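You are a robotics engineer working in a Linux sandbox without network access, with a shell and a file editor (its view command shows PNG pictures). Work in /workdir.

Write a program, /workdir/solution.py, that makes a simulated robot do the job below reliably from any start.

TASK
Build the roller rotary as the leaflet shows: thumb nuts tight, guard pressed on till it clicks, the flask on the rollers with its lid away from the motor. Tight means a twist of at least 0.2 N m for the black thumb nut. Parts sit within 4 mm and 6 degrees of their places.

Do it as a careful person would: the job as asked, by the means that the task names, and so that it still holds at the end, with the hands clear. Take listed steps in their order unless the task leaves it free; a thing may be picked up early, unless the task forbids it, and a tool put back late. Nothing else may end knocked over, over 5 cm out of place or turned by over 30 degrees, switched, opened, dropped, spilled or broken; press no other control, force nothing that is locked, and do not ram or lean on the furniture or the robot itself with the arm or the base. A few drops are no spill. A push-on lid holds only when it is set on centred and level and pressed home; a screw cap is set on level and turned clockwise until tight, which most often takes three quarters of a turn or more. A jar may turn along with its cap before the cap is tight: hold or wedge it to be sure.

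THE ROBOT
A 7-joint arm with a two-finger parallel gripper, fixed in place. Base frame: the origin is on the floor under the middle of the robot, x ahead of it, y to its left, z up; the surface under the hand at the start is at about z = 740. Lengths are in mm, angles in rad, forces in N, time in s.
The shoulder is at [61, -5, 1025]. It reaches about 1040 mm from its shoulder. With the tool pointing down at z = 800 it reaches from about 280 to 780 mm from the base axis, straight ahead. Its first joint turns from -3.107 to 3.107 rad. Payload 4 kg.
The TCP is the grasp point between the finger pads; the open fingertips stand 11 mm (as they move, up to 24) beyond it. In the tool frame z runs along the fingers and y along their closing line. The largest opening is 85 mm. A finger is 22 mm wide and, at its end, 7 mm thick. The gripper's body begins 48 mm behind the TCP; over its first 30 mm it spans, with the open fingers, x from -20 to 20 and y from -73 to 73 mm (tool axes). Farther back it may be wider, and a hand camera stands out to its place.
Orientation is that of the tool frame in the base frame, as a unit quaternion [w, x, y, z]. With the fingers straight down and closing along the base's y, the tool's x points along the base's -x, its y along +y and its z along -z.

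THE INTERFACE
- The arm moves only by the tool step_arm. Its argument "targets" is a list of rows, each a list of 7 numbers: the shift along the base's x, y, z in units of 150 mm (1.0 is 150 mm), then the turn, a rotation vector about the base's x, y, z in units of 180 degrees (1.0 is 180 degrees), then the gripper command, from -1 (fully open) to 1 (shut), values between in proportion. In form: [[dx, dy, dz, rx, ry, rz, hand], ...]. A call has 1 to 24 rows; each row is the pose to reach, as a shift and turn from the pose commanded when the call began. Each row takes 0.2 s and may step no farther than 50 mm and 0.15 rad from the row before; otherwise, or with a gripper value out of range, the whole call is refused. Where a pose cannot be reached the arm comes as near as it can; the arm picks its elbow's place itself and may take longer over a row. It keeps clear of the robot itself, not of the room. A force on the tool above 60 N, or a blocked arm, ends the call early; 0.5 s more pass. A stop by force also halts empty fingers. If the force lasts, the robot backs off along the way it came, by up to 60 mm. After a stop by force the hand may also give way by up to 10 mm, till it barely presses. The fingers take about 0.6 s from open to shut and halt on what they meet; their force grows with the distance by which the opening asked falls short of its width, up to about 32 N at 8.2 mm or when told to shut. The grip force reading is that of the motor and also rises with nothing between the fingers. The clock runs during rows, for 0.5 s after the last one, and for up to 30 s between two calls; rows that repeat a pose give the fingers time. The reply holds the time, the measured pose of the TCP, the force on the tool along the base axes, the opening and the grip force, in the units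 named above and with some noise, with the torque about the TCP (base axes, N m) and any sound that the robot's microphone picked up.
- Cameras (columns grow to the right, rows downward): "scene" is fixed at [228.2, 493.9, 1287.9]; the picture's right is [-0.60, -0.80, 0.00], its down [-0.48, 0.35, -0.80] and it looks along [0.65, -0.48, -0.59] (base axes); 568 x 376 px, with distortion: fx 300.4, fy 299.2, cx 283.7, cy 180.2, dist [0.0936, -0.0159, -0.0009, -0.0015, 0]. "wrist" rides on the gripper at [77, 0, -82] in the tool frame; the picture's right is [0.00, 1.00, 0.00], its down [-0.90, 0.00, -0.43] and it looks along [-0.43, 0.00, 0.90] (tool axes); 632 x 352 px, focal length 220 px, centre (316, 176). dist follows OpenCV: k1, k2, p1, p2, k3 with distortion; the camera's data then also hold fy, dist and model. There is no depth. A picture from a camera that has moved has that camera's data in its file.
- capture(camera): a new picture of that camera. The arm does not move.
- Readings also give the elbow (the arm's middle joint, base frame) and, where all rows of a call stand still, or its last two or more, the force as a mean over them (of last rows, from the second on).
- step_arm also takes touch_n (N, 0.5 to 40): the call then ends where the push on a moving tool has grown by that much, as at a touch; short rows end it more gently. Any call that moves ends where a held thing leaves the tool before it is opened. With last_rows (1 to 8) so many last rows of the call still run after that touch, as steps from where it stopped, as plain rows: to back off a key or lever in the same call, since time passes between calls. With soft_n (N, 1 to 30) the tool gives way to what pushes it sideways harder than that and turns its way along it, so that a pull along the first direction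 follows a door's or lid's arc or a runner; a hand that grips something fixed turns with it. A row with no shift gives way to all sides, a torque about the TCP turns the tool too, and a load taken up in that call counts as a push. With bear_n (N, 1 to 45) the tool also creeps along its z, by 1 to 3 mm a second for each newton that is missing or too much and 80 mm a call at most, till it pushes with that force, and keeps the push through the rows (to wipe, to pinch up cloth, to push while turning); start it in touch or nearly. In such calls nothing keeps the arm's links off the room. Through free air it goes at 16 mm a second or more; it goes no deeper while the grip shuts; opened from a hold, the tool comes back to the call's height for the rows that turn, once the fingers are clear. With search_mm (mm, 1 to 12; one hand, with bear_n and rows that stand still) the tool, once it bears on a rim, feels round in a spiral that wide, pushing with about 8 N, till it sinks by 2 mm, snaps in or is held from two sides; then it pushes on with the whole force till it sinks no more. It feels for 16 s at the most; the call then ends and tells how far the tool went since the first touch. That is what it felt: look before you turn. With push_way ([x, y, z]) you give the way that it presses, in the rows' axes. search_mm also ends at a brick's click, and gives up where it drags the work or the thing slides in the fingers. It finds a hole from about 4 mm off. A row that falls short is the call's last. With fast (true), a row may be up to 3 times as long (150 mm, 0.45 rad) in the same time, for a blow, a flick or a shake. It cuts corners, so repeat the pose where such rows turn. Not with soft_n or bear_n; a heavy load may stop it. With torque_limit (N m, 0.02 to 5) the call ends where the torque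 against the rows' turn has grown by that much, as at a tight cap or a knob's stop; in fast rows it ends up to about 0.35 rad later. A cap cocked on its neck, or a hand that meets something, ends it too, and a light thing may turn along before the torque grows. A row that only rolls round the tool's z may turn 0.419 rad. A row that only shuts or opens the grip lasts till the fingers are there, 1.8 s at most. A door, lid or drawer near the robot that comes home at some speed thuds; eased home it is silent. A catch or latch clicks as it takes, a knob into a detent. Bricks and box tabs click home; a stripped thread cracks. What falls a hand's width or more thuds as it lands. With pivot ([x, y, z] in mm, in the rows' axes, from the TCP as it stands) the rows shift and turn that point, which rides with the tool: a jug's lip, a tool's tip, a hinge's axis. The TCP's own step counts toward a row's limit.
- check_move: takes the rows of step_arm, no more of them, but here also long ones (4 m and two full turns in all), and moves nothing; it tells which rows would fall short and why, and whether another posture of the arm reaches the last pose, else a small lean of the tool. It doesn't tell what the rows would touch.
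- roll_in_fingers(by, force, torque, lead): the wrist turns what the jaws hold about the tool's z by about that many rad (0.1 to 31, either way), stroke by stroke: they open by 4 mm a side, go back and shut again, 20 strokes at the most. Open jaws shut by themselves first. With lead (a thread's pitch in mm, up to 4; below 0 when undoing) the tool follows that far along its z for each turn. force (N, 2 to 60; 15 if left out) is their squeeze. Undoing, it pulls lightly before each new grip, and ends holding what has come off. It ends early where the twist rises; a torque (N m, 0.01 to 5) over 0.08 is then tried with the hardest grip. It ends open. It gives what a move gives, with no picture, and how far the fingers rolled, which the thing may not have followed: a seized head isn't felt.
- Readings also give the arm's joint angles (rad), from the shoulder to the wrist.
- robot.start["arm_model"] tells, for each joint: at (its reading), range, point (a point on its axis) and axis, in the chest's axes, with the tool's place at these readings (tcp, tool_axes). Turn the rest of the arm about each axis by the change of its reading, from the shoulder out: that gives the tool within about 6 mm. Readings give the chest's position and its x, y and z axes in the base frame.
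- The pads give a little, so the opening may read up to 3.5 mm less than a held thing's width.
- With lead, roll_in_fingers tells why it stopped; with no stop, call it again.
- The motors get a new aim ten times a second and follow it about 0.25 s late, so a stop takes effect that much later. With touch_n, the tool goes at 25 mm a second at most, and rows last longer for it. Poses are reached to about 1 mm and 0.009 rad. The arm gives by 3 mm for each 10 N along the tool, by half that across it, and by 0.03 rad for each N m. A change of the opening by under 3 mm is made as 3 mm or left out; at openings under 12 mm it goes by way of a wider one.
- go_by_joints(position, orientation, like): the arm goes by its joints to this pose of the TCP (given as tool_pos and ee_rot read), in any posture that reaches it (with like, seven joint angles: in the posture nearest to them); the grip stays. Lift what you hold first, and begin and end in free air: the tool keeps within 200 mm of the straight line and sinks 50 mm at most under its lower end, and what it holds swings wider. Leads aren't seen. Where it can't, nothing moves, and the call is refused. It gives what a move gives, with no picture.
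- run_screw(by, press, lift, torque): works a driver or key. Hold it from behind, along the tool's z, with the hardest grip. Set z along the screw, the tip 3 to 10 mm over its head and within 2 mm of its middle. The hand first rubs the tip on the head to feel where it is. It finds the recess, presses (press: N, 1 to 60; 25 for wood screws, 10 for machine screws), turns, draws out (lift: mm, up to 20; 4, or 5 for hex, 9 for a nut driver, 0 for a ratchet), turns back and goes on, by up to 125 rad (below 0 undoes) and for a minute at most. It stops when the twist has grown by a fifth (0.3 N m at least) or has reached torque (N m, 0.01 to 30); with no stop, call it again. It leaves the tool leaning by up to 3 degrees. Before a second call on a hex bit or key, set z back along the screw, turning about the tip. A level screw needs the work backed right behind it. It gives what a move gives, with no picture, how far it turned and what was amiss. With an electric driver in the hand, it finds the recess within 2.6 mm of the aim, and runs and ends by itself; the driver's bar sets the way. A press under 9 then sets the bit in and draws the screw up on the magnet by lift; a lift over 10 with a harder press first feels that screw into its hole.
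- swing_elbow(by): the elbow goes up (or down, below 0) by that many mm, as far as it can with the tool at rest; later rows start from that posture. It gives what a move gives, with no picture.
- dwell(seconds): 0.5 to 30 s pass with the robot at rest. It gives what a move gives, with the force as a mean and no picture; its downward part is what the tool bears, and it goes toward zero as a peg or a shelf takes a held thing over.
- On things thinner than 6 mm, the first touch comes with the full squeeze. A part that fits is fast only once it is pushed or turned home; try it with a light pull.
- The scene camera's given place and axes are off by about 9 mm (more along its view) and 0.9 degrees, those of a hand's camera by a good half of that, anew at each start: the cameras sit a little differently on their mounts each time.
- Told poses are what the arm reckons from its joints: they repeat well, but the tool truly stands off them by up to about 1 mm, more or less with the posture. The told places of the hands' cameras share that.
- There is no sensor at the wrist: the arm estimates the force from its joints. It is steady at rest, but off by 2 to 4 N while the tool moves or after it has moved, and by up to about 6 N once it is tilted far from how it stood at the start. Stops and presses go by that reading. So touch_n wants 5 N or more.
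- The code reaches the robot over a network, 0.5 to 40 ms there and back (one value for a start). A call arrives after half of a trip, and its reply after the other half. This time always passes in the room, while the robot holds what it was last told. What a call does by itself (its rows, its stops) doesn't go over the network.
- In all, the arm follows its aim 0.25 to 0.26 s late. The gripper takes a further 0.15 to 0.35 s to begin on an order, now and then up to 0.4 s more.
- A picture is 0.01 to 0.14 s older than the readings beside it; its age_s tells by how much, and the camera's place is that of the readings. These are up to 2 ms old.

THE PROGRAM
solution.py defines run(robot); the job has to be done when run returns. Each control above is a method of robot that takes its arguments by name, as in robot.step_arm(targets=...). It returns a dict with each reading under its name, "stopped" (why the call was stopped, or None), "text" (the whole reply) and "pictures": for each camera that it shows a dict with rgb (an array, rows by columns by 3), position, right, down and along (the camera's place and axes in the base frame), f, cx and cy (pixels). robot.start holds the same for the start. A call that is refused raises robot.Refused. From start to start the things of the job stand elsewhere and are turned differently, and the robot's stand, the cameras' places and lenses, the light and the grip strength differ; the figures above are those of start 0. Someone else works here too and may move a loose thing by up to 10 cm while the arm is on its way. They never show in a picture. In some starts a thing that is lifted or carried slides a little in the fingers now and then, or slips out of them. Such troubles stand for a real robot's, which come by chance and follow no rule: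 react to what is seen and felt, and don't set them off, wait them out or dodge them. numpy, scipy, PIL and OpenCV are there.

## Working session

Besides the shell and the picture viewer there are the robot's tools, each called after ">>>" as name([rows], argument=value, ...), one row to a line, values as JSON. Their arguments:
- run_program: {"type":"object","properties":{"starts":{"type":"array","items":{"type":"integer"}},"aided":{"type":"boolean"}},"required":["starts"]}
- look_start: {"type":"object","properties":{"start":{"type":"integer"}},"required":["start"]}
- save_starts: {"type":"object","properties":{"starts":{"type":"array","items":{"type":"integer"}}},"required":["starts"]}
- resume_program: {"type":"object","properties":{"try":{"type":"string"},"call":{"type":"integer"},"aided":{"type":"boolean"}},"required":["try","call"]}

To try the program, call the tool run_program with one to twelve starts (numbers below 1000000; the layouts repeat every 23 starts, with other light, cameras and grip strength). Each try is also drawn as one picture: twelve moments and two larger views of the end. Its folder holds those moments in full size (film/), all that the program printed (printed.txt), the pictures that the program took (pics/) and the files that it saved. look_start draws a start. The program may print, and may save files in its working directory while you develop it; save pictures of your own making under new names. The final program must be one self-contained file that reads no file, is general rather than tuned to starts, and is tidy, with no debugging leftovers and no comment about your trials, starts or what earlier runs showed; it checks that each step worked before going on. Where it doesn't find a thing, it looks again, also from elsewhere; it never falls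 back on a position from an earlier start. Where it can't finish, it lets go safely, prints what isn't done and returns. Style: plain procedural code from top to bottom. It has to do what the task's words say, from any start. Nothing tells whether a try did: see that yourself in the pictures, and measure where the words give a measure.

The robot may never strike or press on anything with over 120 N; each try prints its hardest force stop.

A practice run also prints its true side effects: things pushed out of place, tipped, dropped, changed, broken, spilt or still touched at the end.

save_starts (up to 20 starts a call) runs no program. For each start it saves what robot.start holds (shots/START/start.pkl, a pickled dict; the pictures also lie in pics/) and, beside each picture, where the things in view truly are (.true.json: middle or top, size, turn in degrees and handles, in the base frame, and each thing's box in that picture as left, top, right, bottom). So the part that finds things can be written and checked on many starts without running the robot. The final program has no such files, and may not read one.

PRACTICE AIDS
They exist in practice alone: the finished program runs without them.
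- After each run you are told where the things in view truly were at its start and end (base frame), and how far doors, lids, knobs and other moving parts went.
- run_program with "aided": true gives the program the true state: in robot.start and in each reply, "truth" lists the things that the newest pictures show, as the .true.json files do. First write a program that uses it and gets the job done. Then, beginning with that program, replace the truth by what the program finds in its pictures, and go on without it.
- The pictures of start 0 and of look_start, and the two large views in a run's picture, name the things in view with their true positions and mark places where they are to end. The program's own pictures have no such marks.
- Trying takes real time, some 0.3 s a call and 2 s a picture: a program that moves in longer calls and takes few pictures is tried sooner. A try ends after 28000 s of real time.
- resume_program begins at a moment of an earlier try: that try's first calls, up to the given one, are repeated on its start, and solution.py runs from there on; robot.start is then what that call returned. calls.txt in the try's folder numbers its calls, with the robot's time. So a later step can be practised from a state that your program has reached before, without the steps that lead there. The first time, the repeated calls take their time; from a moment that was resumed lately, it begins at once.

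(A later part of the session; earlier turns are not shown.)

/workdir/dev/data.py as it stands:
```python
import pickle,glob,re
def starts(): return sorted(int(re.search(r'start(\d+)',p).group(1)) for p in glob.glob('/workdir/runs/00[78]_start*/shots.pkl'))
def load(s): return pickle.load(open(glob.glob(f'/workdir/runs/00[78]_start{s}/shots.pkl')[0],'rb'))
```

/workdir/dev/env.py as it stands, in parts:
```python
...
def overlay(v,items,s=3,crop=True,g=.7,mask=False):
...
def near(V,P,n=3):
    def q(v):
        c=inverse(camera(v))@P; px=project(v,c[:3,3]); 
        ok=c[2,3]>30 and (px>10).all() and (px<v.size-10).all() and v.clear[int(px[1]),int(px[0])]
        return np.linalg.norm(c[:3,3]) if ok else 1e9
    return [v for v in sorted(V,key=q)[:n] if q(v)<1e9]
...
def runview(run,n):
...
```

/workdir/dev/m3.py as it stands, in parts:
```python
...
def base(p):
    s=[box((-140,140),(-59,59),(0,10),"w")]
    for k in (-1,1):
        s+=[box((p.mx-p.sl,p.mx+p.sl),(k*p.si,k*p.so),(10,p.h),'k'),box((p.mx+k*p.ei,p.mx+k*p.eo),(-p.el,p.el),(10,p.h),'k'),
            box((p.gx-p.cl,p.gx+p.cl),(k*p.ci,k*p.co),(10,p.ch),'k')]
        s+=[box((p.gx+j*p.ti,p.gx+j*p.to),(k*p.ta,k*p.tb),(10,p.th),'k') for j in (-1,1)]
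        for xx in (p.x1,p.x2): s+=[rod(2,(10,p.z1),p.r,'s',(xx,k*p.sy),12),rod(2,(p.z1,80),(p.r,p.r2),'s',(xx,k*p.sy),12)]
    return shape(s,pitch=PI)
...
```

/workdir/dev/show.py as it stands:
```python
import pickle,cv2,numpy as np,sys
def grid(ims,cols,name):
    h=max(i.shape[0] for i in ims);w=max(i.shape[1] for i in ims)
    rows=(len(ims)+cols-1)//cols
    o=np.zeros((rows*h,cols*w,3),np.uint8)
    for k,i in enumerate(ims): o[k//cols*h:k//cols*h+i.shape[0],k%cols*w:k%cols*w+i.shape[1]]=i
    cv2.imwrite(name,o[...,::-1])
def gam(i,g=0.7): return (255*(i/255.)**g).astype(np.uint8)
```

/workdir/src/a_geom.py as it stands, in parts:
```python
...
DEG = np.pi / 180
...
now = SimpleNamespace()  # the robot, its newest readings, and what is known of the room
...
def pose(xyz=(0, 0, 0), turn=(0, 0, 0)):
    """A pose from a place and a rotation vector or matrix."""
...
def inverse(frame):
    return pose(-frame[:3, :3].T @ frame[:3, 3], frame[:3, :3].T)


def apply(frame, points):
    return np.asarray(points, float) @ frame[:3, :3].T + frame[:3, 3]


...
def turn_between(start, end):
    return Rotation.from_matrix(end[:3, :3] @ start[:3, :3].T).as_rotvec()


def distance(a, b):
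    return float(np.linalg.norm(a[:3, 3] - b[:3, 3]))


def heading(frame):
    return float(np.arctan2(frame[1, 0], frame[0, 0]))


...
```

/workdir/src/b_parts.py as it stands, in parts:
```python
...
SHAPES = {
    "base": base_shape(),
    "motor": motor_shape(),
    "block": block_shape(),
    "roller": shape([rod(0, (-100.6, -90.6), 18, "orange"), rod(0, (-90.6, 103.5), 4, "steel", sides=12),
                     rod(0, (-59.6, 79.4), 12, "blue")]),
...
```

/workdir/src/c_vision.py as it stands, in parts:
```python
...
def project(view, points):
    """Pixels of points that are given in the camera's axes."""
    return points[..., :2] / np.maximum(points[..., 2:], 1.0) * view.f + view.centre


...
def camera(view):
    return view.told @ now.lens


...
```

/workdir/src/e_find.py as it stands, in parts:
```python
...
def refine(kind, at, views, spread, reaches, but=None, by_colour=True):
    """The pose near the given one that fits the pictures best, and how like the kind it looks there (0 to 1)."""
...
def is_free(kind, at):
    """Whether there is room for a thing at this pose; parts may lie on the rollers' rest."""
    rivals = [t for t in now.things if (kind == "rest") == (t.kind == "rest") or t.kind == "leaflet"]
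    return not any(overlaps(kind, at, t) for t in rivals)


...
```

```bash
cd /workdir && grep -n -E "TROUBLE|admit|STAGED|DROP|stock|route" runs/035_start195/log.txt | cut -c1-230 | tail -70; cat dev/env.py; cat dev/drops_nut.py
```

```text
1293:[1858|1833] stock [('guard', [424.0, -71.0, 751.0]), ('rest', [599.0, 247.0, 738.0]), ('flask', [747.0, 301.0, 766.0])] {'nut': 2}
1327:[1918|1895] stock [('guard', [423.0, -70.0, 751.0]), ('rest', [599.0, 247.0, 739.0]), ('flask', [748.0, 301.0, 765.0])] {'nut': 2}
1328:[1918|1936] TROUBLE no loose nut was found
1338:[1960|1951] stock [('guard', [424.0, -70.0, 752.0]), ('rest', [599.0, 247.0, 739.0]), ('flask', [748.0, 301.0, 765.0])] {'nut': 2}
1371:[1988|1971] stock [('guard', [423.0, -71.0, 751.0]), ('rest', [599.0, 248.0, 739.0]), ('flask', [747.0, 301.0, 767.0])] {'nut': 2}
1405:[2048|2038] stock [('guard', [424.0, -70.0, 751.0]), ('rest', [599.0, 247.0, 739.0]), ('flask', [747.0, 301.0, 765.0])] {'nut': 2}
1406:[2048|2067] TROUBLE no loose nut was found
1416:[2092|2084] stock [('guard', [424.0, -70.0, 751.0]), ('rest', [599.0, 247.0, 739.0]), ('flask', [747.0, 301.0, 765.0])] {'nut': 2}
1449:[2122|2107] stock [('guard', [423.0, -71.0, 751.0]), ('rest', [599.0, 247.0, 739.0]), ('flask', [748.0, 302.0, 765.0])] {'nut': 2}
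1483:[2184|2177] stock [('guard', [423.0, -70.0, 751.0]), ('rest', [599.0, 247.0, 739.0]), ('flask', [748.0, 301.0, 765.0])] {'nut': 2}
1484:[2184|2208] admit nut [481.  31. 747.] 0.62
1485:[2184|2210] route nut [480.56  31.4  746.68] stage [array([ 97.45, -34.22,  -4.48]), array([120.  ,  25.98,  15.  ])] 46 46
1506:[2241|2235] route nut [ 460.3  -179.95  740.17] direct [array([149.74,  -0.01,  -0.08]), array([155.26,   0.  ,  -0.  ])] 46 46
1563:[2292|2280] stock [('guard', [424.0, -70.0, 751.0]), ('rest', [599.0, 247.0, 739.0]), ('flask', [747.0, 301.0, 765.0])] {'nut': 1}
1597:[2352|2351] stock [('guard', [423.0, -71.0, 751.0]), ('rest', [599.0, 247.0, 738.0]), ('flask', [747.0, 301.0, 766.0])] {'nut': 1}
1598:[2352|2382] TROUBLE no loose nut was found
1632:[2413|2412] stock [('guard', [423.0, -70.0, 751.0]), ('rest', [599.0, 247.0, 739.0]), ('flask', [748.0, 301.0, 764.0])] {'nut': 1}
1666:[2475|2477] stock [('guard', [423.0, -71.0, 750.0]), ('rest', [599.0, 248.0, 739.0]), ('flask', [747.0, 302.0, 766.0])] {'nut': 1}
1667:[2475|2507] TROUBLE no loose nut was found
1701:[2538|2549] stock [('guard', [423.0, -70.0, 750.0]), ('rest', [599.0, 247.0, 739.0]), ('flask', [747.0, 302.0, 765.0])] {'nut': 1}
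1735:[2599|2614] stock [('guard', [423.0, -71.0, 751.0]), ('rest', [599.0, 247.0, 739.0]), ('flask', [748.0, 302.0, 764.0])] {'nut': 1}
1736:[2599|2638] TROUBLE no loose nut was found
1770:[2662|2677] stock [('guard', [423.0, -70.0, 751.0]), ('rest', [599.0, 247.0, 739.0]), ('flask', [748.0, 301.0, 765.0])] {'nut': 1}
1804:[2724|2740] stock [('guard', [424.0, -70.0, 751.0]), ('rest', [599.0, 247.0, 739.0]), ('flask', [747.0, 301.0, 765.0])] {'nut': 1}
1805:[2724|2767] admit nut [ 203. -108.  743.] 0.61
1806:[2724|2769] route nut [ 202.96 -108.05  743.03] stage [array([151.13,  20.24,   2.21]), array([90., 40., -0.])] 46 46
1813:[2763|2786] TROUBLE the nut is not where it was
1823:[2778|2796] stock [('guard', [424.0, -70.0, 751.0]), ('rest', [599.0, 247.0, 739.0]), ('flask', [747.0, 301.0, 765.0])] {'nut': 1}
1856:[2810|2821] stock [('guard', [424.0, -71.0, 751.0]), ('rest', [599.0, 247.0, 739.0]), ('flask', [748.0, 301.0, 765.0])] {'nut': 1}
1890:[2871|2893] stock [('guard', [423.0, -70.0, 751.0]), ('rest', [599.0, 247.0, 739.0]), ('flask', [748.0, 301.0, 764.0])] {'nut': 1}
1891:[2871|2923] TROUBLE no loose nut was found
1901:[2913|2939] stock [('guard', [423.0, -70.0, 751.0]), ('rest', [599.0, 247.0, 739.0]), ('flask', [748.0, 301.0, 764.0])] {'nut': 1}
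1934:[2941|2960] stock [('guard', [423.0, -71.0, 750.0]), ('rest', [599.0, 248.0, 739.0]), ('flask', [747.0, 302.0, 766.0])] {'nut': 1}
1968:[3006|3029] stock [('guard', [423.0, -70.0, 750.0]), ('rest', [599.0, 247.0, 739.0]), ('flask', [748.0, 301.0, 763.0])] {'nut': 1}
1969:[3006|3059] TROUBLE no loose nut was found
1979:[3050|3077] stock [('guard', [423.0, -70.0, 750.0]), ('rest', [599.0, 247.0, 739.0]), ('flask', [748.0, 301.0, 763.0])] {'nut': 1}
2012:[3077|3097] stock [('guard', [423.0, -71.0, 750.0]), ('rest', [599.0, 247.0, 739.0]), ('flask', [747.0, 302.0, 765.0])] {'nut': 1}
2046:[3144|3162] stock [('guard', [423.0, -70.0, 751.0]), ('rest', [599.0, 247.0, 739.0]), ('flask', [748.0, 301.0, 766.0])] {'nut': 1}
2047:[3144|3189] TROUBLE no loose nut was found
2057:[3185|3206] stock [('guard', [423.0, -70.0, 751.0]), ('rest', [599.0, 247.0, 739.0]), ('flask', [748.0, 301.0, 766.0])] {'nut': 1}
2090:[3215|3228] stock [('guard', [424.0, -70.0, 751.0]), ('rest', [599.0, 247.0, 739.0]), ('flask', [747.0, 301.0, 766.0])] {'nut': 1}
2091:[3215|3254] admit nut [ 201. -108.  742.] 0.63
2092:[3215|3256] route nut [ 201.21 -108.09  741.67] stage [array([151.56,  23.06,   1.76]), array([90., 40., -0.])] 46 46
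2099:[3253|3272] TROUBLE the nut is not where it was
2109:[3269|3281] stock [('guard', [424.0, -70.0, 751.0]), ('rest', [599.0, 247.0, 739.0]), ('flask', [747.0, 301.0, 766.0])] {'nut': 1}
2142:[3301|3307] stock [('guard', [424.0, -70.0, 751.0]), ('rest', [599.0, 247.0, 739.0]), ('flask', [747.0, 302.0, 766.0])] {'nut': 1}
2176:[3363|3376] stock [('guard', [423.0, -70.0, 751.0]), ('rest', [599.0, 247.0, 739.0]), ('flask', [748.0, 301.0, 765.0])] {'nut': 1}
2177:[3363|3402] TROUBLE no loose nut was found
2187:[3405|3423] stock [('guard', [423.0, -70.0, 751.0]), ('rest', [599.0, 247.0, 739.0]), ('flask', [748.0, 301.0, 765.0])] {'nut': 1}
2220:[3434|3448] stock [('guard', [423.0, -71.0, 750.0]), ('rest', [599.0, 247.0, 739.0]), ('flask', [747.0, 301.0, 767.0])] {'nut': 1}
2254:[3496|3521] stock [('guard', [423.0, -70.0, 750.0]), ('rest', [599.0, 247.0, 739.0]), ('flask', [748.0, 302.0, 764.0])] {'nut': 1}
2255:[3496|3549] TROUBLE no loose nut was found
2265:[3539|3569] stock [('guard', [423.0, -70.0, 750.0]), ('rest', [599.0, 247.0, 739.0]), ('flask', [748.0, 302.0, 764.0])] {'nut': 1}
2298:[3569|3591] stock [('guard', [423.0, -71.0, 751.0]), ('rest', [599.0, 247.0, 739.0]), ('flask', [748.0, 302.0, 764.0])] {'nut': 1}
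2332:[3634|3662] stock [('guard', [423.0, -70.0, 751.0]), ('rest', [599.0, 247.0, 739.0]), ('flask', [749.0, 301.0, 764.0])] {'nut': 1}
2333:[3634|3694] TROUBLE no loose nut was found
2343:[3675|3711] stock [('guard', [423.0, -70.0, 751.0]), ('rest', [599.0, 247.0, 739.0]), ('flask', [749.0, 301.0, 764.0])] {'nut': 1}
2376:[3704|3731] stock [('guard', [424.0, -70.0, 751.0]), ('rest', [599.0, 247.0, 739.0]), ('flask', [747.0, 301.0, 766.0])] {'nut': 1}
2410:[3768|3794] stock [('guard', [424.0, -71.0, 751.0]), ('rest', [599.0, 247.0, 739.0]), ('flask', [747.0, 302.0, 767.0])] {'nut': 1}
2411:[3768|3822] TROUBLE no loose nut was found
2421:[3810|3843] stock [('guard', [424.0, -71.0, 751.0]), ('rest', [599.0, 247.0, 739.0]), ('flask', [747.0, 302.0, 767.0])] {'nut': 1}
2454:[3840|3868] stock [('guard', [423.0, -70.0, 751.0]), ('rest', [599.0, 247.0, 739.0]), ('flask', [748.0, 301.0, 765.0])] {'nut': 1}
2488:[3902|3935] stock [('guard', [423.0, -70.0, 750.0]), ('rest', [599.0, 248.0, 739.0]), ('flask', [747.0, 302.0, 766.0])] {'nut': 1}
2489:[3902|3966] TROUBLE no loose nut was found
2499:[3944|3984] stock [('guard', [423.0, -70.0, 750.0]), ('rest', [599.0, 248.0, 739.0]), ('flask', [747.0, 302.0, 766.0])] {'nut': 1}
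2532:[3978|4010] stock [('guard', [423.0, -70.0, 750.0]), ('rest', [599.0, 247.0, 739.0]), ('flask', [747.0, 302.0, 764.0])] {'nut': 1}
2533:[3978|4036] admit nut [204. -97. 744.] 0.61
2534:[3978|4038] route nut [204.48 -96.54 744.34] stage [array([-28.41,  21.57,   1.19]), array([-120.  ,   34.64,  -20.  ])] 46 46
2542:[4022|4056] TROUBLE the nut is not where it was
2543:[4022|4056] TROUBLE FAILED a thumb nut tight was tried 14 times
import sys,pickle,time,glob
for f in sorted(glob.glob('/workdir/src/*.py')): exec(compile(open(f).read(),f,'exec'))
from show import grid,gam
from data import starts,load
np.set_printoptions(suppress=True,precision=2,linewidth=170)
def rectv(v,frame,w,h,s,g=.7):
    cam=v.told@now.lens
    a,b=np.meshgrid((np.arange(int(w*s))+.5)/s-w/2,(np.arange(int(h*s))+.5)/s-h/2)
    q=project(v,apply(inverse(cam)@frame,np.stack([a,-b,0*a],-1))).astype(np.float32)
    im=gam(cv2.remap(v.rgb,q,None,cv2.INTER_CUBIC),g); st=10 if s>2.5 else 50
    for k in range(-int(w/2/st)*st,int(w/2)+1,st):
        x=int((k+w/2)*s); cv2.line(im,(x,0),(x,10),(255,255,0)); cv2.putText(im,str(k),(x-8,22),0,.35,(255,255,0))
    for k in range(-int(h/2/st)*st,int(h/2)+1,st):
        y=int((h/2-k)*s); cv2.line(im,(0,y),(10,y),(255,255,0)); cv2.putText(im,str(k),(12,y+4),0,.35,(255,255,0))
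    return im
def overlay(v,items,s=3,crop=True,g=.7,mask=False):
    im=gam(v.rgb,g)
    if mask: im[...,0][~v.clear]=np.minimum(im[...,0][~v.clear].astype(int)+60,255)
    im=cv2.resize(im,None,fx=s,fy=s,interpolation=cv2.INTER_CUBIC); allp=[np.zeros((0,2))]
    for body,where in items:
        _,px,_=outline(v,body,inverse(v.told@now.lens)@where,()); allp.append(px)
        for p in px: cv2.circle(im,tuple(np.rint(((p+.5)*s-.5)*16).astype(int)),12,(0,255,0),-1,cv2.LINE_AA,4)
    allp=np.vstack(allp)
    if crop and len(allp):
        lo=np.maximum(allp.min(0)-12,0)*s; hi=(allp.max(0)+12)*s
        im=im[int(lo[1]):int(hi[1]),int(lo[0]):int(hi[0])]
    return im
NAMES={'rotary base':'base','drive motor':'motor','bearing block':'block','keeper bar':'bar','blue roller':'roller','steel flask':'flask','black thumb nut':'nut','wheel guard':'guard','roller rest':'rest','rotary leaflet':'leaflet'}
def setup(s):
    cal=pickle.load(open('/workdir/dev/cal.pkl','rb')); now.lens,B=cal[s]; now.calibrated=True
    sh,tr=load(s); now.mounts=[]; V=[(note(r),make_view(p,85))[1] for p,r in sh]; T={}
    for x in tr:
        k=NAMES.get(x['name']) or ('leaflet' if 'leaflet' in x['name'] else None)
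        if k: T.setdefault(k,[]).append(x)
    return V,T,B
def tpose(k,x):
    P=pose(x['centre'],Z*x['yaw']*DEG)
    if k=='guard': return pose(x['centre'],Z*(x['yaw']+180)*DEG)@pose(turn=-Y*90*DEG)@pose((0,0,-33))
    if k=='motor': P=P@pose((-12,0,0))
    if k in('base','block','nut','rest','leaflet'): P[2,3]=740
    return P
def nud(P,x): return pose(P[:3,3]+x[:3],x[3:6])@pose(turn=P[:3,:3])
def near(V,P,n=3):
    def q(v):
        c=inverse(camera(v))@P; px=project(v,c[:3,3]); 
        ok=c[2,3]>30 and (px>10).all() and (px<v.size-10).all() and v.clear[int(px[1]),int(px[0])]
        return np.linalg.norm(c[:3,3]) if ok else 1e9
    return [v for v in sorted(V,key=q)[:n] if q(v)<1e9]
LOUD=[0]
def trace(*a):
    if LOUD[0]: print(*a)
def truly(*a): return ""
def runview(run,n):
    d=pickle.load(open(glob.glob(f'/workdir/runs/{run}*/v{n:03d}.pkl')[0],'rb')); now.lens=d['lens']; now.calibrated=d['calibrated']
    rgb=cv2.imdecode(d['jpg'],1); R=d['told']; now.tool=d["tool"]; now.heard=""
    if getattr(now,'run',None)!=run: now.mounts=[]; now.run=run
    v=make_view(dict(right=R[:3,0],down=R[:3,1],along=R[:3,2],position=R[:3,3],rgb=rgb,f=d['f'],cx=d['centre'][0]+.5,cy=d['centre'][1]+.5),d['opening'])
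    now.things=[SimpleNamespace(kind=k,at=at,done=dn) for k,at,dn,h in d['things']]; now.held=None; now.tool=d['tool']; now.hold=d['hold']
    for t,x in zip(now.things,d['things']):
        if x[3]: now.held=t; t.at=v.told@inverse(now.mount)@d['hold']
        if t.kind=='base': now.base=t
    now.truth=d.get('truth')
    return v
now.heard=''
_insert=insert; _dropped=set(); _rng=[None]
def insert(part,seat,put):
    if id(seat) in _dropped or part.kind!='nut': return _insert(part,seat,put)
    _dropped.add(id(seat)); rng=_rng[0]
    goal=drawn_in(shifted(put.tool,Z*(seat.rise+8))); d=rng.uniform(-10,70)
    way=swing(shifted(now.aim,Z*max(0,goal[2,3]-now.aim[2,3])),shifted(goal,Z*max(0,now.aim[2,3]-goal[2,3])),0)
    way=[p for a,b in zip(way,way[1:]) for p in line(a,b,2)]
    def out(p):
        q=np.abs(apply(inverse(now.base.at)@p@now.hold,SHAPES[part.kind].corners.mean(0))[:2])-(140,59)
        return q.max()
    p=next((p for p in way if out(p)<d),None)
    if p is None: return _insert(part,seat,put)
    p=shifted(p,Z*max(0,828-lowest(SHAPES[part.kind],p@now.hold)))
    travel(drawn_in(p)); w=now.width
    at=now.tool@now.hold; set_opening(min(85,w+30)); now.held=None
    part.at=shifted(at,Z*(TABLE-lowest(SHAPES[part.kind],at)))
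    trace('STAGED',part.kind,d,part.at[:3,3])
    raise Trouble('staged drop')
def tighten(part,seat):
    let_go(46); part.at=shifted(part.at,8*Z)
def run(robot):
    begin(robot); _rng[0]=np.random.default_rng(int(abs(robot.start['tool_pos'][0]*1000+robot.start['tool_pos'][1]*77)))
    S=steps(); survey()
    for seat in S[:11]:
        try: do_step(seat)
        except Trouble as t:
            print('FAILED',t); trace('TROUBLE FAILED',t); give_up()
            if seat.kind in('block','roller','bar'): break
```

View /workdir/runs/035_start195/film.png

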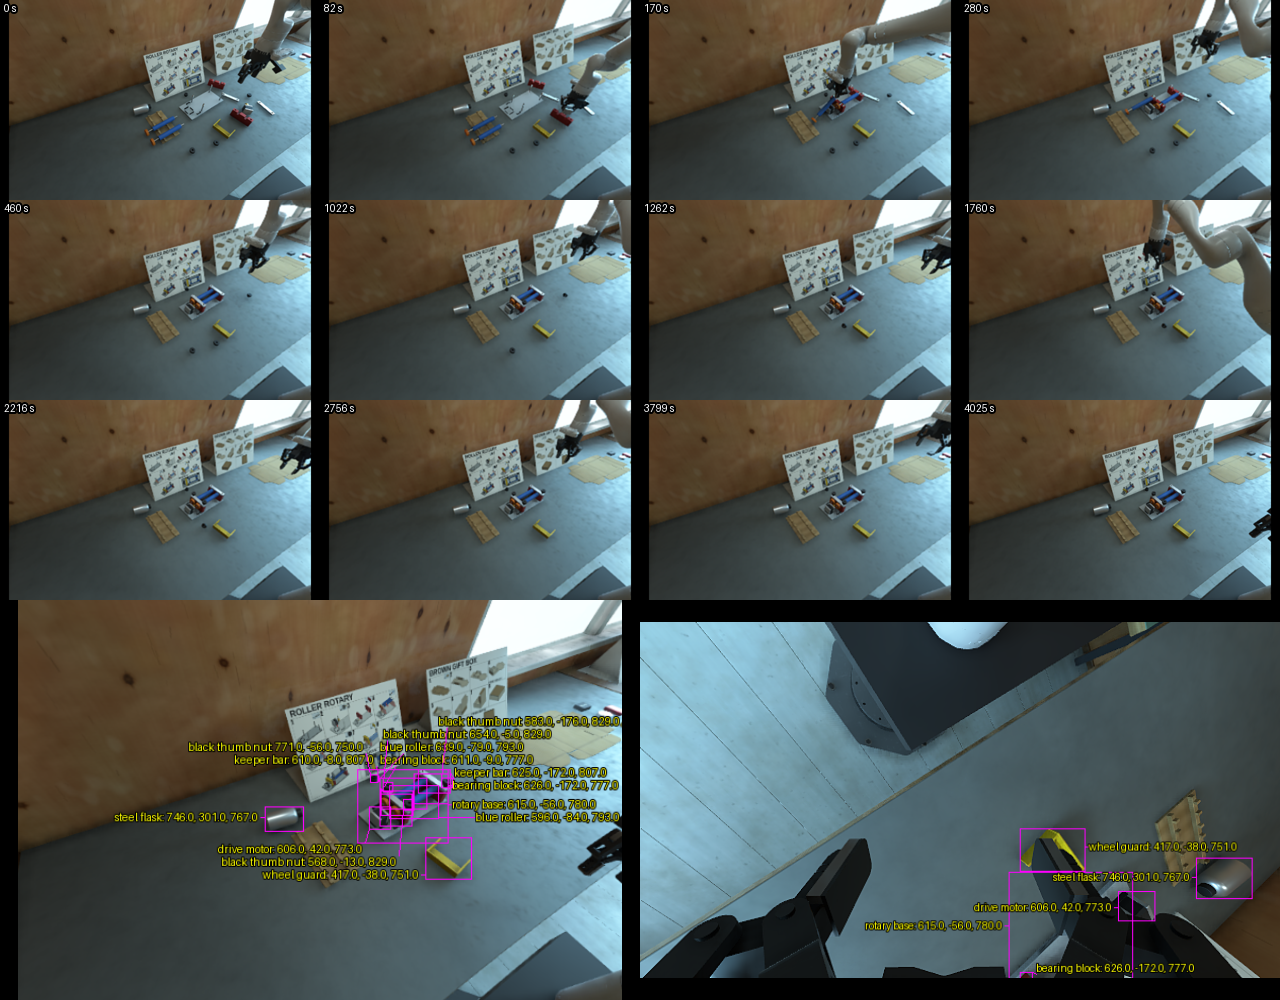

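```bash
cd /workdir/dev && grep -n -E "TROUBLE|admit|STAGED|route" ../runs/035_start195/log.txt | cut -c1-200 | head -70; cat > q.py <<'E'
from env import *
V=[runview('035_start195',n) for n in range(600,641)]
P=pose((771,-56,740))
for t in now.things: print(t.kind,t.at[:3,3],heading(t.at)/DEG,t.done)
L=[t for t in now.things if t.kind=='leaflet']
print([apply(inverse(l.at),P[:3,3]) for l in L], is_free('nut',P))
ims=[]
for v in near(V,P,8):
    c=project(v,(inverse(camera(v))@P)[:3,3]).astype(int)
    im=overlay(v,[(SHAPES['leaflet'],l.at) for l in L],4,crop=False)
    im=np.pad(im,((200,200),(200,200),(0,0)))
    ims.append(im[c[1]*4+50:c[1]*4+350,c[0]*4+50:c[0]*4+350])
cv2.imwrite('/tmp/q.png',np.vstack([np.hstack(ims[:4]),np.hstack(ims[4:])])[...,::-1])
E
python q.py
```

```text
32:[31|45] admit leaflet [868. -16. 743.] 0.76
33:[31|56] admit leaflet [ 883. -570.  741.] 0.77
34:[31|125] admit nut [727. -15. 740.] 0.95
35:[31|125] admit nut [374.  60. 740.] 0.90
36:[31|125] admit nut [401. 191. 740.] 0.89
37:[31|125] admit block [ 701. -260.  740.] 0.89
38:[31|125] admit nut [ 522. -380.  739.] 0.86
39:[31|125] admit bar [ 571. -264.  745.] 0.75
40:[31|125] admit guard [423. -70. 751.] 0.74
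41:[31|125] admit motor [ 442. -253.  760.] 0.73
42:[31|125] admit bar [ 407. -376.  746.] 0.72
43:[31|125] admit roller [594. 250. 765.] 0.72
44:[31|125] admit block [ 421. -170.  740.] 0.72
45:[31|125] admit roller [532. 247. 764.] 0.70
46:[31|170] admit rest [600. 247. 739.] 0.79
47:[31|170] admit flask [747. 301. 766.] 0.65
58:[72|185] route motor [ 442.41 -253.14  760.14] direct [array([133.52,  -0.02,   0.13]), array([95.24,  0.  , -0.  ])] 61.50 61.50
83:[93|200] route block [ 421.29 -170.35  740.13] direct [array([-167.64,   -0.08,   -0.03]), array([-174.79,    0.  ,   -0.  ])] 40 32
108:[116|217] route block [ 701.22 -260.43  740.02] direct [array([-147.43,   -0.2 ,   -0.02]), array([-174.74,    0.  ,   -0.  ])] 40 40
133:[136|233] route roller [593.87 250.14 764.56] direct [array([-86.98,  -0.19,  -0.01]), array([-84.77,   0.  ,  -0.  ])] 31 44
158:[157|246] route roller [531.83 246.93 764.23] direct [array([-86.96,   0.11,   0.01]), array([-84.79,   0.  ,  -0.  ])] 31 31
172:[170|255] TROUBLE the arm was stopped on its way (stopped in row 8: the held thing left the tool; the commanded pose is now the measured one)
215:[210|288] admit roller [646.  86. 782.] 0.67
217:[210|293] TROUBLE no grasp was found for the roller where it lay
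236:[259|330] TROUBLE no grasp was found for the roller where it lay
280:[301|392] admit roller [652.  85. 783.] 0.66
281:[301|392] route roller [652.26  85.37 782.96] direct [array([-95.76,  -8.6 ,  10.64]), array([-84.79,   4.98,   0.45])] 31 31
306:[351|418] route bar [ 571.51 -263.4   745.73] direct [array([-155.3 ,    0.03,    0.02]), array([-174.65,   -0.  ,    0.  ])] 40 27
331:[371|433] route bar [ 407.25 -376.89  745.43] direct [array([170.87,  -0.13,   0.04]), array([-174.82,    0.  ,   -0.  ])] 40 40
356:[391|450] route nut [727.05 -15.49 739.62] direct [array([150.34,   0.  ,   0.01]), array([-174.77,    0.  ,   -0.  ])] 46 46
371:[406|459] STAGED nut -8.10 [660.99 -14.81 740.04]
372:[406|459] TROUBLE staged drop
416:[452|493] admit nut [765. -53. 740.] 0.66
418:[452|493] route nut [ 521.74 -380.97  739.53] direct [array([135.04,  -0.01,  -0.01]), array([-174.77,    0.  ,   -0.  ])] 46 46
445:[489|530] route nut [765.46 -52.61 739.97] stage [array([150.32,  -4.96,  -8.7 ]), array([150.  ,  -5.  ,  -8.66])] 38 46
457:[505|538] TROUBLE the grasp missed the nut
536:[614|677] route nut [374.08  60.12 739.42] direct [array([-164.39,    0.02,   -0.02]), array([-174.72,    0.  ,   -0.  ])] 46 46
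552:[659|697] STAGED nut 33.10 [515.16  26.93 740.04]
553:[659|697] TROUBLE staged drop
563:[674|704] admit nut [485. -17. 760.] 0.73
632:[765|827] route nut [484.94 -16.48 760.49] stage [array([29.31,  0.01,  0.03]), array([150.,  -0.,   0.])] 46 46
653:[824|860] route nut [ 549.56 -300.06  760.23] stage [array([-120.39,   42.96,  -25.17]), array([90., 40., -0.])] 46 46
674:[859|884] route nut [ 459.5  -189.18  752.27] stage [array([-90.16, -34.65,   0.09]), array([-135.  ,   38.89,  -38.89])] 46 46
688:[880|896] TROUBLE the arm was stopped on its way (stopped in row 16: the held thing left the tool; the commanded pose is now the measured one)
698:[896|905] admit nut [ 525. -348.  753.] 0.79
767:[990|1025] admit nut [203. -98. 744.] 0.62
768:[990|1026] route nut [ 524.44 -348.38  752.12] stage [array([134.78,  -0.  ,  -0.  ]), array([60.,  0., -0.])] 46 46
789:[1045|1054] route nut [ 554.45 -291.39  751.78] stage [array([-120.01,   38.9 ,  -22.47]), array([ 75.  ,  43.47, -11.65])] 46 46
811:[1080|1077] route nut [ 459.85 -179.79  740.07] direct [array([150.18,  -0.08,  -0.11]), array([-174.72,    0.  ,   -0.  ])] 46 46
836:[1105|1106] route nut [400.26 190.9  739.07] direct [array([-152.28,    0.04,   -0.04]), array([155.26,   0.  ,  -0.  ])] 46 46
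852:[1122|1115] STAGED nut 69.03 [479.49  30.5  740.03]
853:[1122|1115] TROUBLE staged drop
931:[1230|1257] route nut [203.13 -97.82 743.57] stage [array([151.72,  22.2 ,   1.  ]), array([90., 40., -0.])] 33 46
938:[1268|1270] TROUBLE the nut is not where it was
1016:[1372|1396] TROUBLE no loose nut was found
1094:[1504|1540] TROUBLE no loose nut was found
1172:[1640|1668] TROUBLE no loose nut was found
1250:[1782|1796] TROUBLE no loose nut was found
1328:[1918|1936] TROUBLE no loose nut was found
1406:[2048|2067] TROUBLE no loose nut was found
1484:[2184|2208] admit nut [481.  31. 747.] 0.62
1485:[2184|2210] route nut [480.56  31.4  746.68] stage [array([ 97.45, -34.22,  -4.48]), array([120.  ,  25.98,  15.  ])] 46 46
1506:[2241|2235] route nut [ 460.3  -179.95  740.17] direct [array([149.74,  -0.01,  -0.08]), array([155.26,   0.  ,  -0.  ])] 46 46
1598:[2352|2382] TROUBLE no loose nut was found
1667:[2475|2507] TROUBLE no loose nut was found
1736:[2599|2638] TROUBLE no loose nut was found
1805:[2724|2767] admit nut [ 203. -108.  743.] 0.61
1806:[2724|2769] route nut [ 202.96 -108.05  743.03] stage [array([151.13,  20.24,   2.21]), array([90., 40., -0.])] 46 46
1813:[2763|2786] TROUBLE the nut is not where it was
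1891:[2871|2923] TROUBLE no loose nut was found
base [615.1  -55.59 740.  ] -84.78280924660558 True
leaflet [867.99 -15.99 742.67] -89.91127777837943 False
leaflet [ 883.4  -569.73  741.49] -89.82164964198121 False
block [ 625.72 -171.91  752.  ] 5.2171907533944175 True
nut [567.97 -12.3  820.  ] -84.78280924660558 True
bar [610.79  -8.39 807.  ] 5.217190753394417 True
guard [422.83 -70.49 750.32] 58.93794241617751 False
motor [605.15  53.45 773.  ] -84.78280924660558 True
bar [ 625.72 -171.91  807.  ] 5.217190753394415 True
roller [596.44 -82.1  793.  ] -84.78280924660558 True
block [610.79  -8.39 752.  ] 5.2171907533944175 True
rest [599.1  247.67 738.89] -86.92834433649034 False
flask [747.1  301.72 766.28] -96.30396303841638 False
roller [638.26 -78.28 793.  ] -84.78280924660558 True
nut [653.61  -4.48 820.  ] -84.78280924660558 True
nut [ 582.9  -175.82  820.  ] -84.78280924660558 True
[array([ 39.86, -97.05,  -2.87]), array([-514.08, -110.8 ,   -2.24])] False
```

View /tmp/q.png

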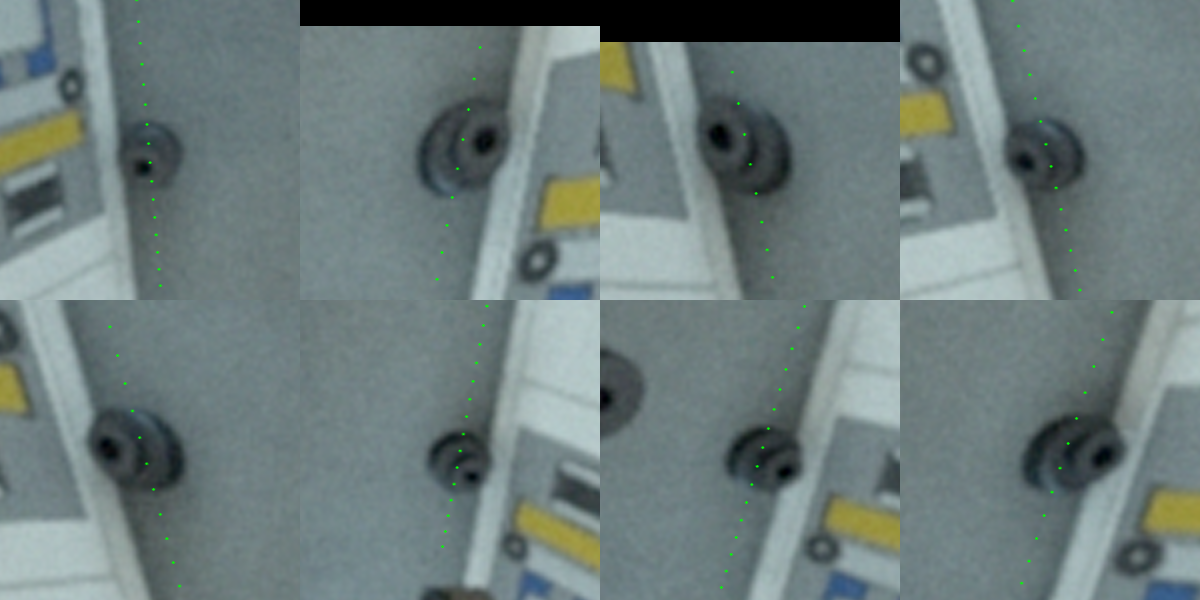

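```bash
cd /workdir/dev && sed -n 445,460p ../runs/035_start195/log.txt | cut -c1-250; cat > q.py <<'E'
from env import *
import re
ims=[]
for rng in ((1,11),(40,75),(600,612)):
    V=[runview('035_start195',n) for n in range(*rng)]
    for n in range(*rng):
        runview('035_start195',n)
        for x in now.truth or []:
            if x['name']=='rotary leaflet': print(n,x['centre'],x['yaw'],x['size']); break
    runview('035_start195',600)
    P=pose((771,-56,740))
    L=[t for t in now.things if t.kind=='leaflet']
    for v in near(V,P,4):
        c=project(v,(inverse(camera(v))@P)[:3,3]).astype(int)
        im=overlay(v,[(SHAPES['leaflet'],l.at) for l in L],3,crop=False)
        im=np.pad(im,((200,200),(200,200),(0,0)))
        ims.append(im[c[1]*3+50:c[1]*3+350,c[0]*3+50:c[0]*3+350])
while len(ims)%4: ims.append(ims[-1]*0)
cv2.imwrite('/tmp/q.png',np.vstack([np.hstack(ims[k:k+4]) for k in range(0,len(ims),4)])[...,::-1])
E
python q.py | awk '{k=$2 $3 $4 $5; if(k!=p) print; p=k}'
```

```text
[489|530] route nut [765.46 -52.61 739.97] stage [array([150.32,  -4.96,  -8.7 ]), array([150.  ,  -5.  ,  -8.66])] 38 46
[494|532] send 3 {} [-0.77 -0.35 -0.1 ] [ 5.58  1.7  -2.83] F[0, -1, 2] w38.5 j[0.4, 0.7, 0.8, 1.5, -0.5, 1.2, -1.9]  
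[494|532] travel 0 0 0
[498|533] send 19 {} [-0.98 -0.06  0.35] [ 0.6   6.74 -1.85] F[0, -1, 2] w38.5 j[0.1, 1.0, 0.3, 1.0, -0.2, 1.1, -0.4]  
[498|534] view 87 call 279
[498|534] follow nut [0.35 0.55 0.05] [-0.  0. -0.] 0.56
[499|534] send 2 {} [-0.07 -0.23 -0.06] [ 0.6   6.74 -1.85] F[-1, -1, 2] w38.5 j[0.1, 1.0, 0.3, 1.0, -0.2, 1.0, -0.4]  
[502|535] send 3 {'touch_n': 10} [-0.66 -0.36 -0.14] [0.94 8.71 0.03] F[-1, 1, 1] w38.5 j[0.1, 1.1, 0.3, 1.0, -0.2, 1.0, -0.4]  
[502|536] view 88 call 282
[502|536] follow nut [-0.06  0.29  0.06] [-0.01  0.   -0.02] 0.52
[503|537] send 3 {} [ 0.64 -1.36  4.76] [-3.75 -2.6  -4.23] F[0, -2, 5] w16.1 j[0.1, 1.1, 0.3, 1.0, -0.2, 1.0, -0.4]  
[505|538] send 3 {} [ 0.54 -1.16  4.76] [-3.75 -2.6  -4.23] F[-1, 0, 1] w37.6 j[0.1, 1.1, 0.3, 1.0, -0.2, 1.0, -0.4]  
[505|538] TROUBLE the grasp missed the nut
[507|539] send 4 {} [-1.19 -0.28 -0.08] [ 0.26  4.77 -3.73] F[0, 0, 1] w37.6 j[0.1, 1.0, 0.3, 1.0, -0.2, 1.1, -0.4]  
[508|540] send 3 {} [-0.69 -0.08  0.42] [-0.25  2.84 -3.68] F[0, -1, 2] w84.7 j[0.1, 1.0, 0.3, 1.0, -0.2, 1.1, -0.4]  
[508|540] travel 0 0 0
2 [867.0, -16.0, 873.0] -90.0 [420.0, 193.0, 265.0]
600 [880.0, -14.0, 873.0] -89.0 [420.0, 193.0, 265.0]
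```

View /tmp/q.png

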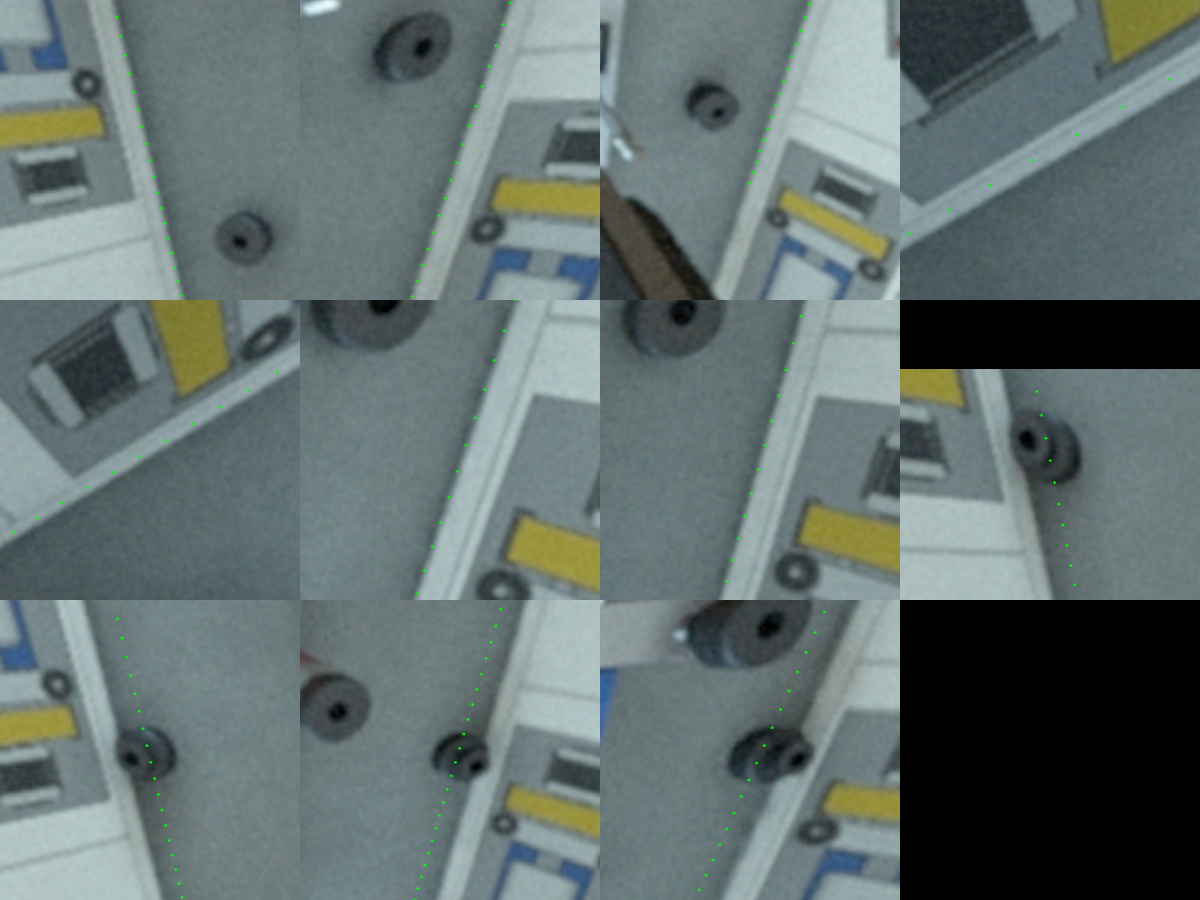

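```bash
cd /workdir/dev && grep -n -E "TROUBLE|admit bar|STAGED|route bar|view" ../runs/035_start192/log.txt | cut -c1-200 | awk '/route bar/{f=1} f' | head -50; sed -n 1,60p ../src/a_geom.py
```

```text
290:[320|348] route bar [ 549.54 -234.43  745.4 ] direct [array([116.69,   0.  ,  -0.03]), array([175.15,  -0.  ,   0.  ])] 40 27
294:[327|351] view 51 call 182
298:[330|353] view 52 call 185
304:[337|359] view 53 call 189
308:[337|361] TROUBLE the arm was stopped over the seat (stopped in row 1: the held thing left the tool; the commanded pose is now the measured one)
313:[344|365] view 54 call 194
317:[351|368] view 55 call 197
321:[351|380] TROUBLE no grasp was found for the bar where it lay
326:[364|385] view 56 call 201
330:[370|388] view 57 call 204
334:[370|401] TROUBLE the fingers can't get at the bar
339:[387|407] view 58 call 208
343:[394|410] view 59 call 211
347:[394|427] TROUBLE the fingers can't get at the bar
352:[410|433] view 60 call 215
356:[417|436] view 61 call 218
360:[417|450] TROUBLE the fingers can't get at the bar
365:[432|456] view 62 call 222
369:[438|459] view 63 call 225
373:[438|470] TROUBLE the fingers can't get at the bar
378:[452|475] view 64 call 229
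382:[459|478] view 65 call 232
386:[459|493] TROUBLE the fingers can't get at the bar
391:[474|499] view 66 call 236
395:[481|502] view 67 call 239
399:[481|513] TROUBLE the fingers can't get at the bar
404:[495|519] view 68 call 243
408:[501|522] view 69 call 246
412:[501|532] TROUBLE the fingers can't get at the bar
417:[515|538] view 70 call 250
421:[522|540] view 71 call 253
425:[522|555] TROUBLE the fingers can't get at the bar
430:[537|560] view 72 call 257
434:[544|563] view 73 call 260
438:[544|575] TROUBLE the fingers can't get at the bar
443:[558|581] view 74 call 264
447:[565|584] view 75 call 267
451:[565|601] TROUBLE the fingers can't get at the bar
456:[580|607] view 76 call 271
460:[587|610] view 77 call 274
464:[587|623] TROUBLE the fingers can't get at the bar
469:[603|630] view 78 call 278
473:[609|632] view 79 call 281
477:[609|647] TROUBLE the fingers can't get at the bar
478:[609|647] TROUBLE FAILED a keeper bar on its studs was tried 14 times
import functools
import itertools
from types import SimpleNamespace

import cv2
import numpy as np
from scipy.sparse.csgraph import dijkstra
from scipy.spatial import cKDTree
from scipy.spatial.transform import Rotation

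X, Y, Z = np.eye(3)
DEG = np.pi / 180


class Trouble(Exception):
    """A step did not work out; the message tells what was seen or felt."""


now = SimpleNamespace()  # the robot, its newest readings, and what is known of the room


# ---------------------------------------------------------------- poses (4 x 4, mm)

def pose(xyz=(0, 0, 0), turn=(0, 0, 0)):
    """A pose from a place and a rotation vector or matrix."""
    out = np.eye(4)
    turn = np.asarray(turn, float)
    out[:3, :3] = turn if turn.ndim == 2 else cv2.Rodrigues(turn)[0]
    out[:3, 3] = xyz
    return out


def inverse(frame):
    return pose(-frame[:3, :3].T @ frame[:3, 3], frame[:3, :3].T)


def apply(frame, points):
    return np.asarray(points, float) @ frame[:3, :3].T + frame[:3, 3]


def shifted(frame, by):
    return pose(by) @ frame


def unit(vectors):
    return vectors / np.maximum(np.linalg.norm(vectors, axis=-1, keepdims=True), 1e-9)


def turn_between(start, end):
    return Rotation.from_matrix(end[:3, :3] @ start[:3, :3].T).as_rotvec()


def distance(a, b):
    return float(np.linalg.norm(a[:3, 3] - b[:3, 3]))


def heading(frame):
    return float(np.arctan2(frame[1, 0], frame[0, 0]))
```

View /workdir/runs/035_start192/film.png

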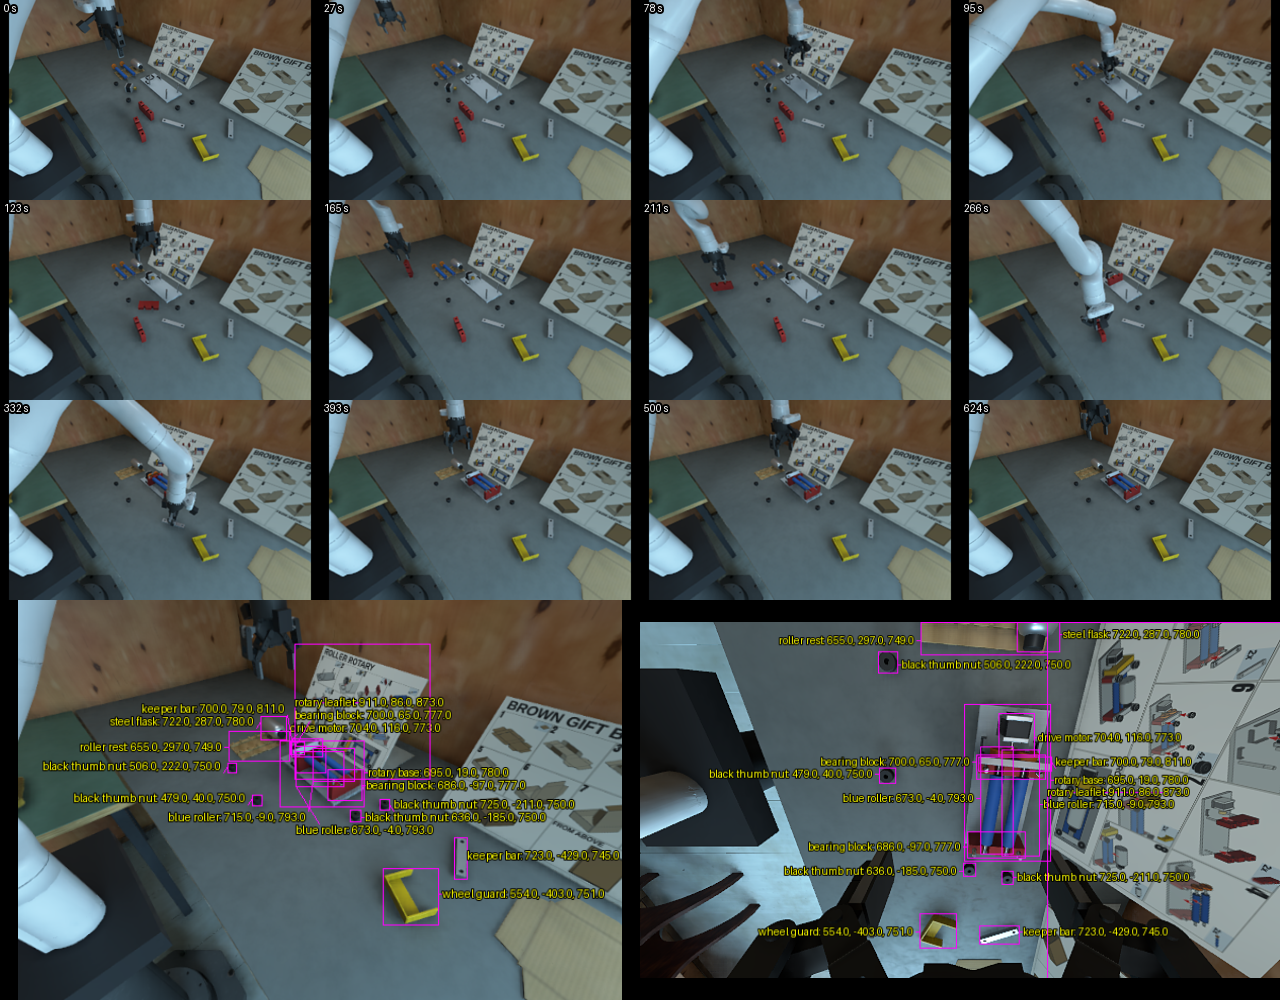

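```bash
cd /workdir/dev && sed -n 304,335p ../runs/035_start192/log.txt | cut -c1-330 | grep -v -E "send|travel"; cat > q.py <<'E'
from env import *
V=[runview('035_start192',n) for n in (54,55,56,57,58)]
bar=min([t for t in now.things if t.kind=='bar'],key=lambda t:distance(t.at,now.base.at))
print(inverse(now.base.at)@bar.at)
print([x for x in now.truth if x['name']=='keeper bar'])
ims=[]
P=bar.at
for sp in ([3,3,.7,.004,.004,.09],[3,3,3,.05,.05,.05],[4,4,6,.2,.2,.1]):
    at,l=refine('bar',bar.at,V[2:4],sp,(6,5,4,3,2,2),bar); print(l,(inverse(now.base.at)@at)[:3,3],turn_between(bar.at,at)/DEG)
    for v in V[2:4]:
        c=project(v,(inverse(camera(v))@P)[:3,3]).astype(int)
        im=overlay(v,[(SHAPES['bar'],at)],4,crop=False)
        im=np.pad(im,((300,300),(300,300),(0,0)))
        ims.append(im[c[1]*4+150:c[1]*4+450,c[0]*4:c[0]*4+600])
cv2.imwrite('/tmp/q.png',np.vstack([np.hstack(ims[k:k+2]) for k in range(0,len(ims),2)])[...,::-1])
E
python q.py
```

```text
[337|359] view 53 call 189
[337|359] held 0.99 [ 0.5  -0.76  2.06] [-0.01  0.51 -0.54]
[337|359] base [0.04 0.07 0.61] -0.26 0.55
[337|361] TROUBLE the arm was stopped over the seat (stopped in row 1: the held thing left the tool; the commanded pose is now the measured one)
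[344|365] view 54 call 194
[351|368] view 55 call 197
[351|369] base [ 0.65 -0.42 -0.54] 0.19 0.74
[351|369] seated bar [-0.94 -0.02 -4.18] 1.30 0.20 ('TRUE', [-12.8, -0.2, 4.0])
[351|369] stock [('nut', [505.0, 222.0, 740.0]), ('nut', [725.0, -211.0, 740.0]), ('nut', [478.0, 41.0, 740.0]), ('nut', [637.0, -185.0, 740.0]), ('bar', [700.0, 67.0, 746.0]), ('guard', [585.0, -418.0, 752.0]), ('bar', [724.0, -428.0, 745.0]), ('flask', [721.0, 288.0, 780.0]), ('rest', [655.0, 297.0, 740.0])] {}
[351|380] TROUBLE no grasp was found for the bar where it lay
[364|385] view 56 call 201
[370|388] view 57 call 204
[370|388] base [0.07 0.31 0.82] -0.08 0.69
[370|388] seated bar [-0.41  0.23 -7.34] 1.61 0.19 ('TRUE', [-12.8, -0.2, 4.0])
[370|388] stock [('nut', [505.0, 223.0, 740.0]), ('nut', [725.0, -211.0, 740.0]), ('nut', [478.0, 41.0, 740.0]), ('nut', [637.0, -185.0, 740.0]), ('bar', [700.0, 67.0, 746.0]), ('guard', [585.0, -418.0, 752.0]), ('bar', [724.0, -428.0, 745.0]), ('flask', [721.0, 288.0, 780.0]), ('rest', [655.0, 297.0, 740.0])] {}
[370|401] TROUBLE the fingers can't get at the bar
[[ -0.01   1.     0.   -48.05]
 [  1.     0.01   0.01   0.5 ]
 [  0.01   0.    -1.     5.56]
 [  0.     0.     0.     1.  ]]
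[{'name': 'keeper bar', 'centre': [723.0, -429.0, 745.0], 'size': [108.0, 20.0, 10.0], 'yaw': -155.0, 'tilt': 0, 'foot_top_z': [740.0, 750.0]}, {'name': 'keeper bar', 'centre': [700.0, 79.0, 811.0], 'size': [108.0, 20.0, 10.0], 'yaw': -6.0, 'tilt': 107, 'foot_top_z': [800.0, 823.0]}]
0.0 [-48.05   0.5    5.56] [0. 0. 0.]
0.0 [-48.05   0.5    5.56] [0. 0. 0.]
0.0 [-48.05   0.5    5.56] [0. 0. 0.]
```

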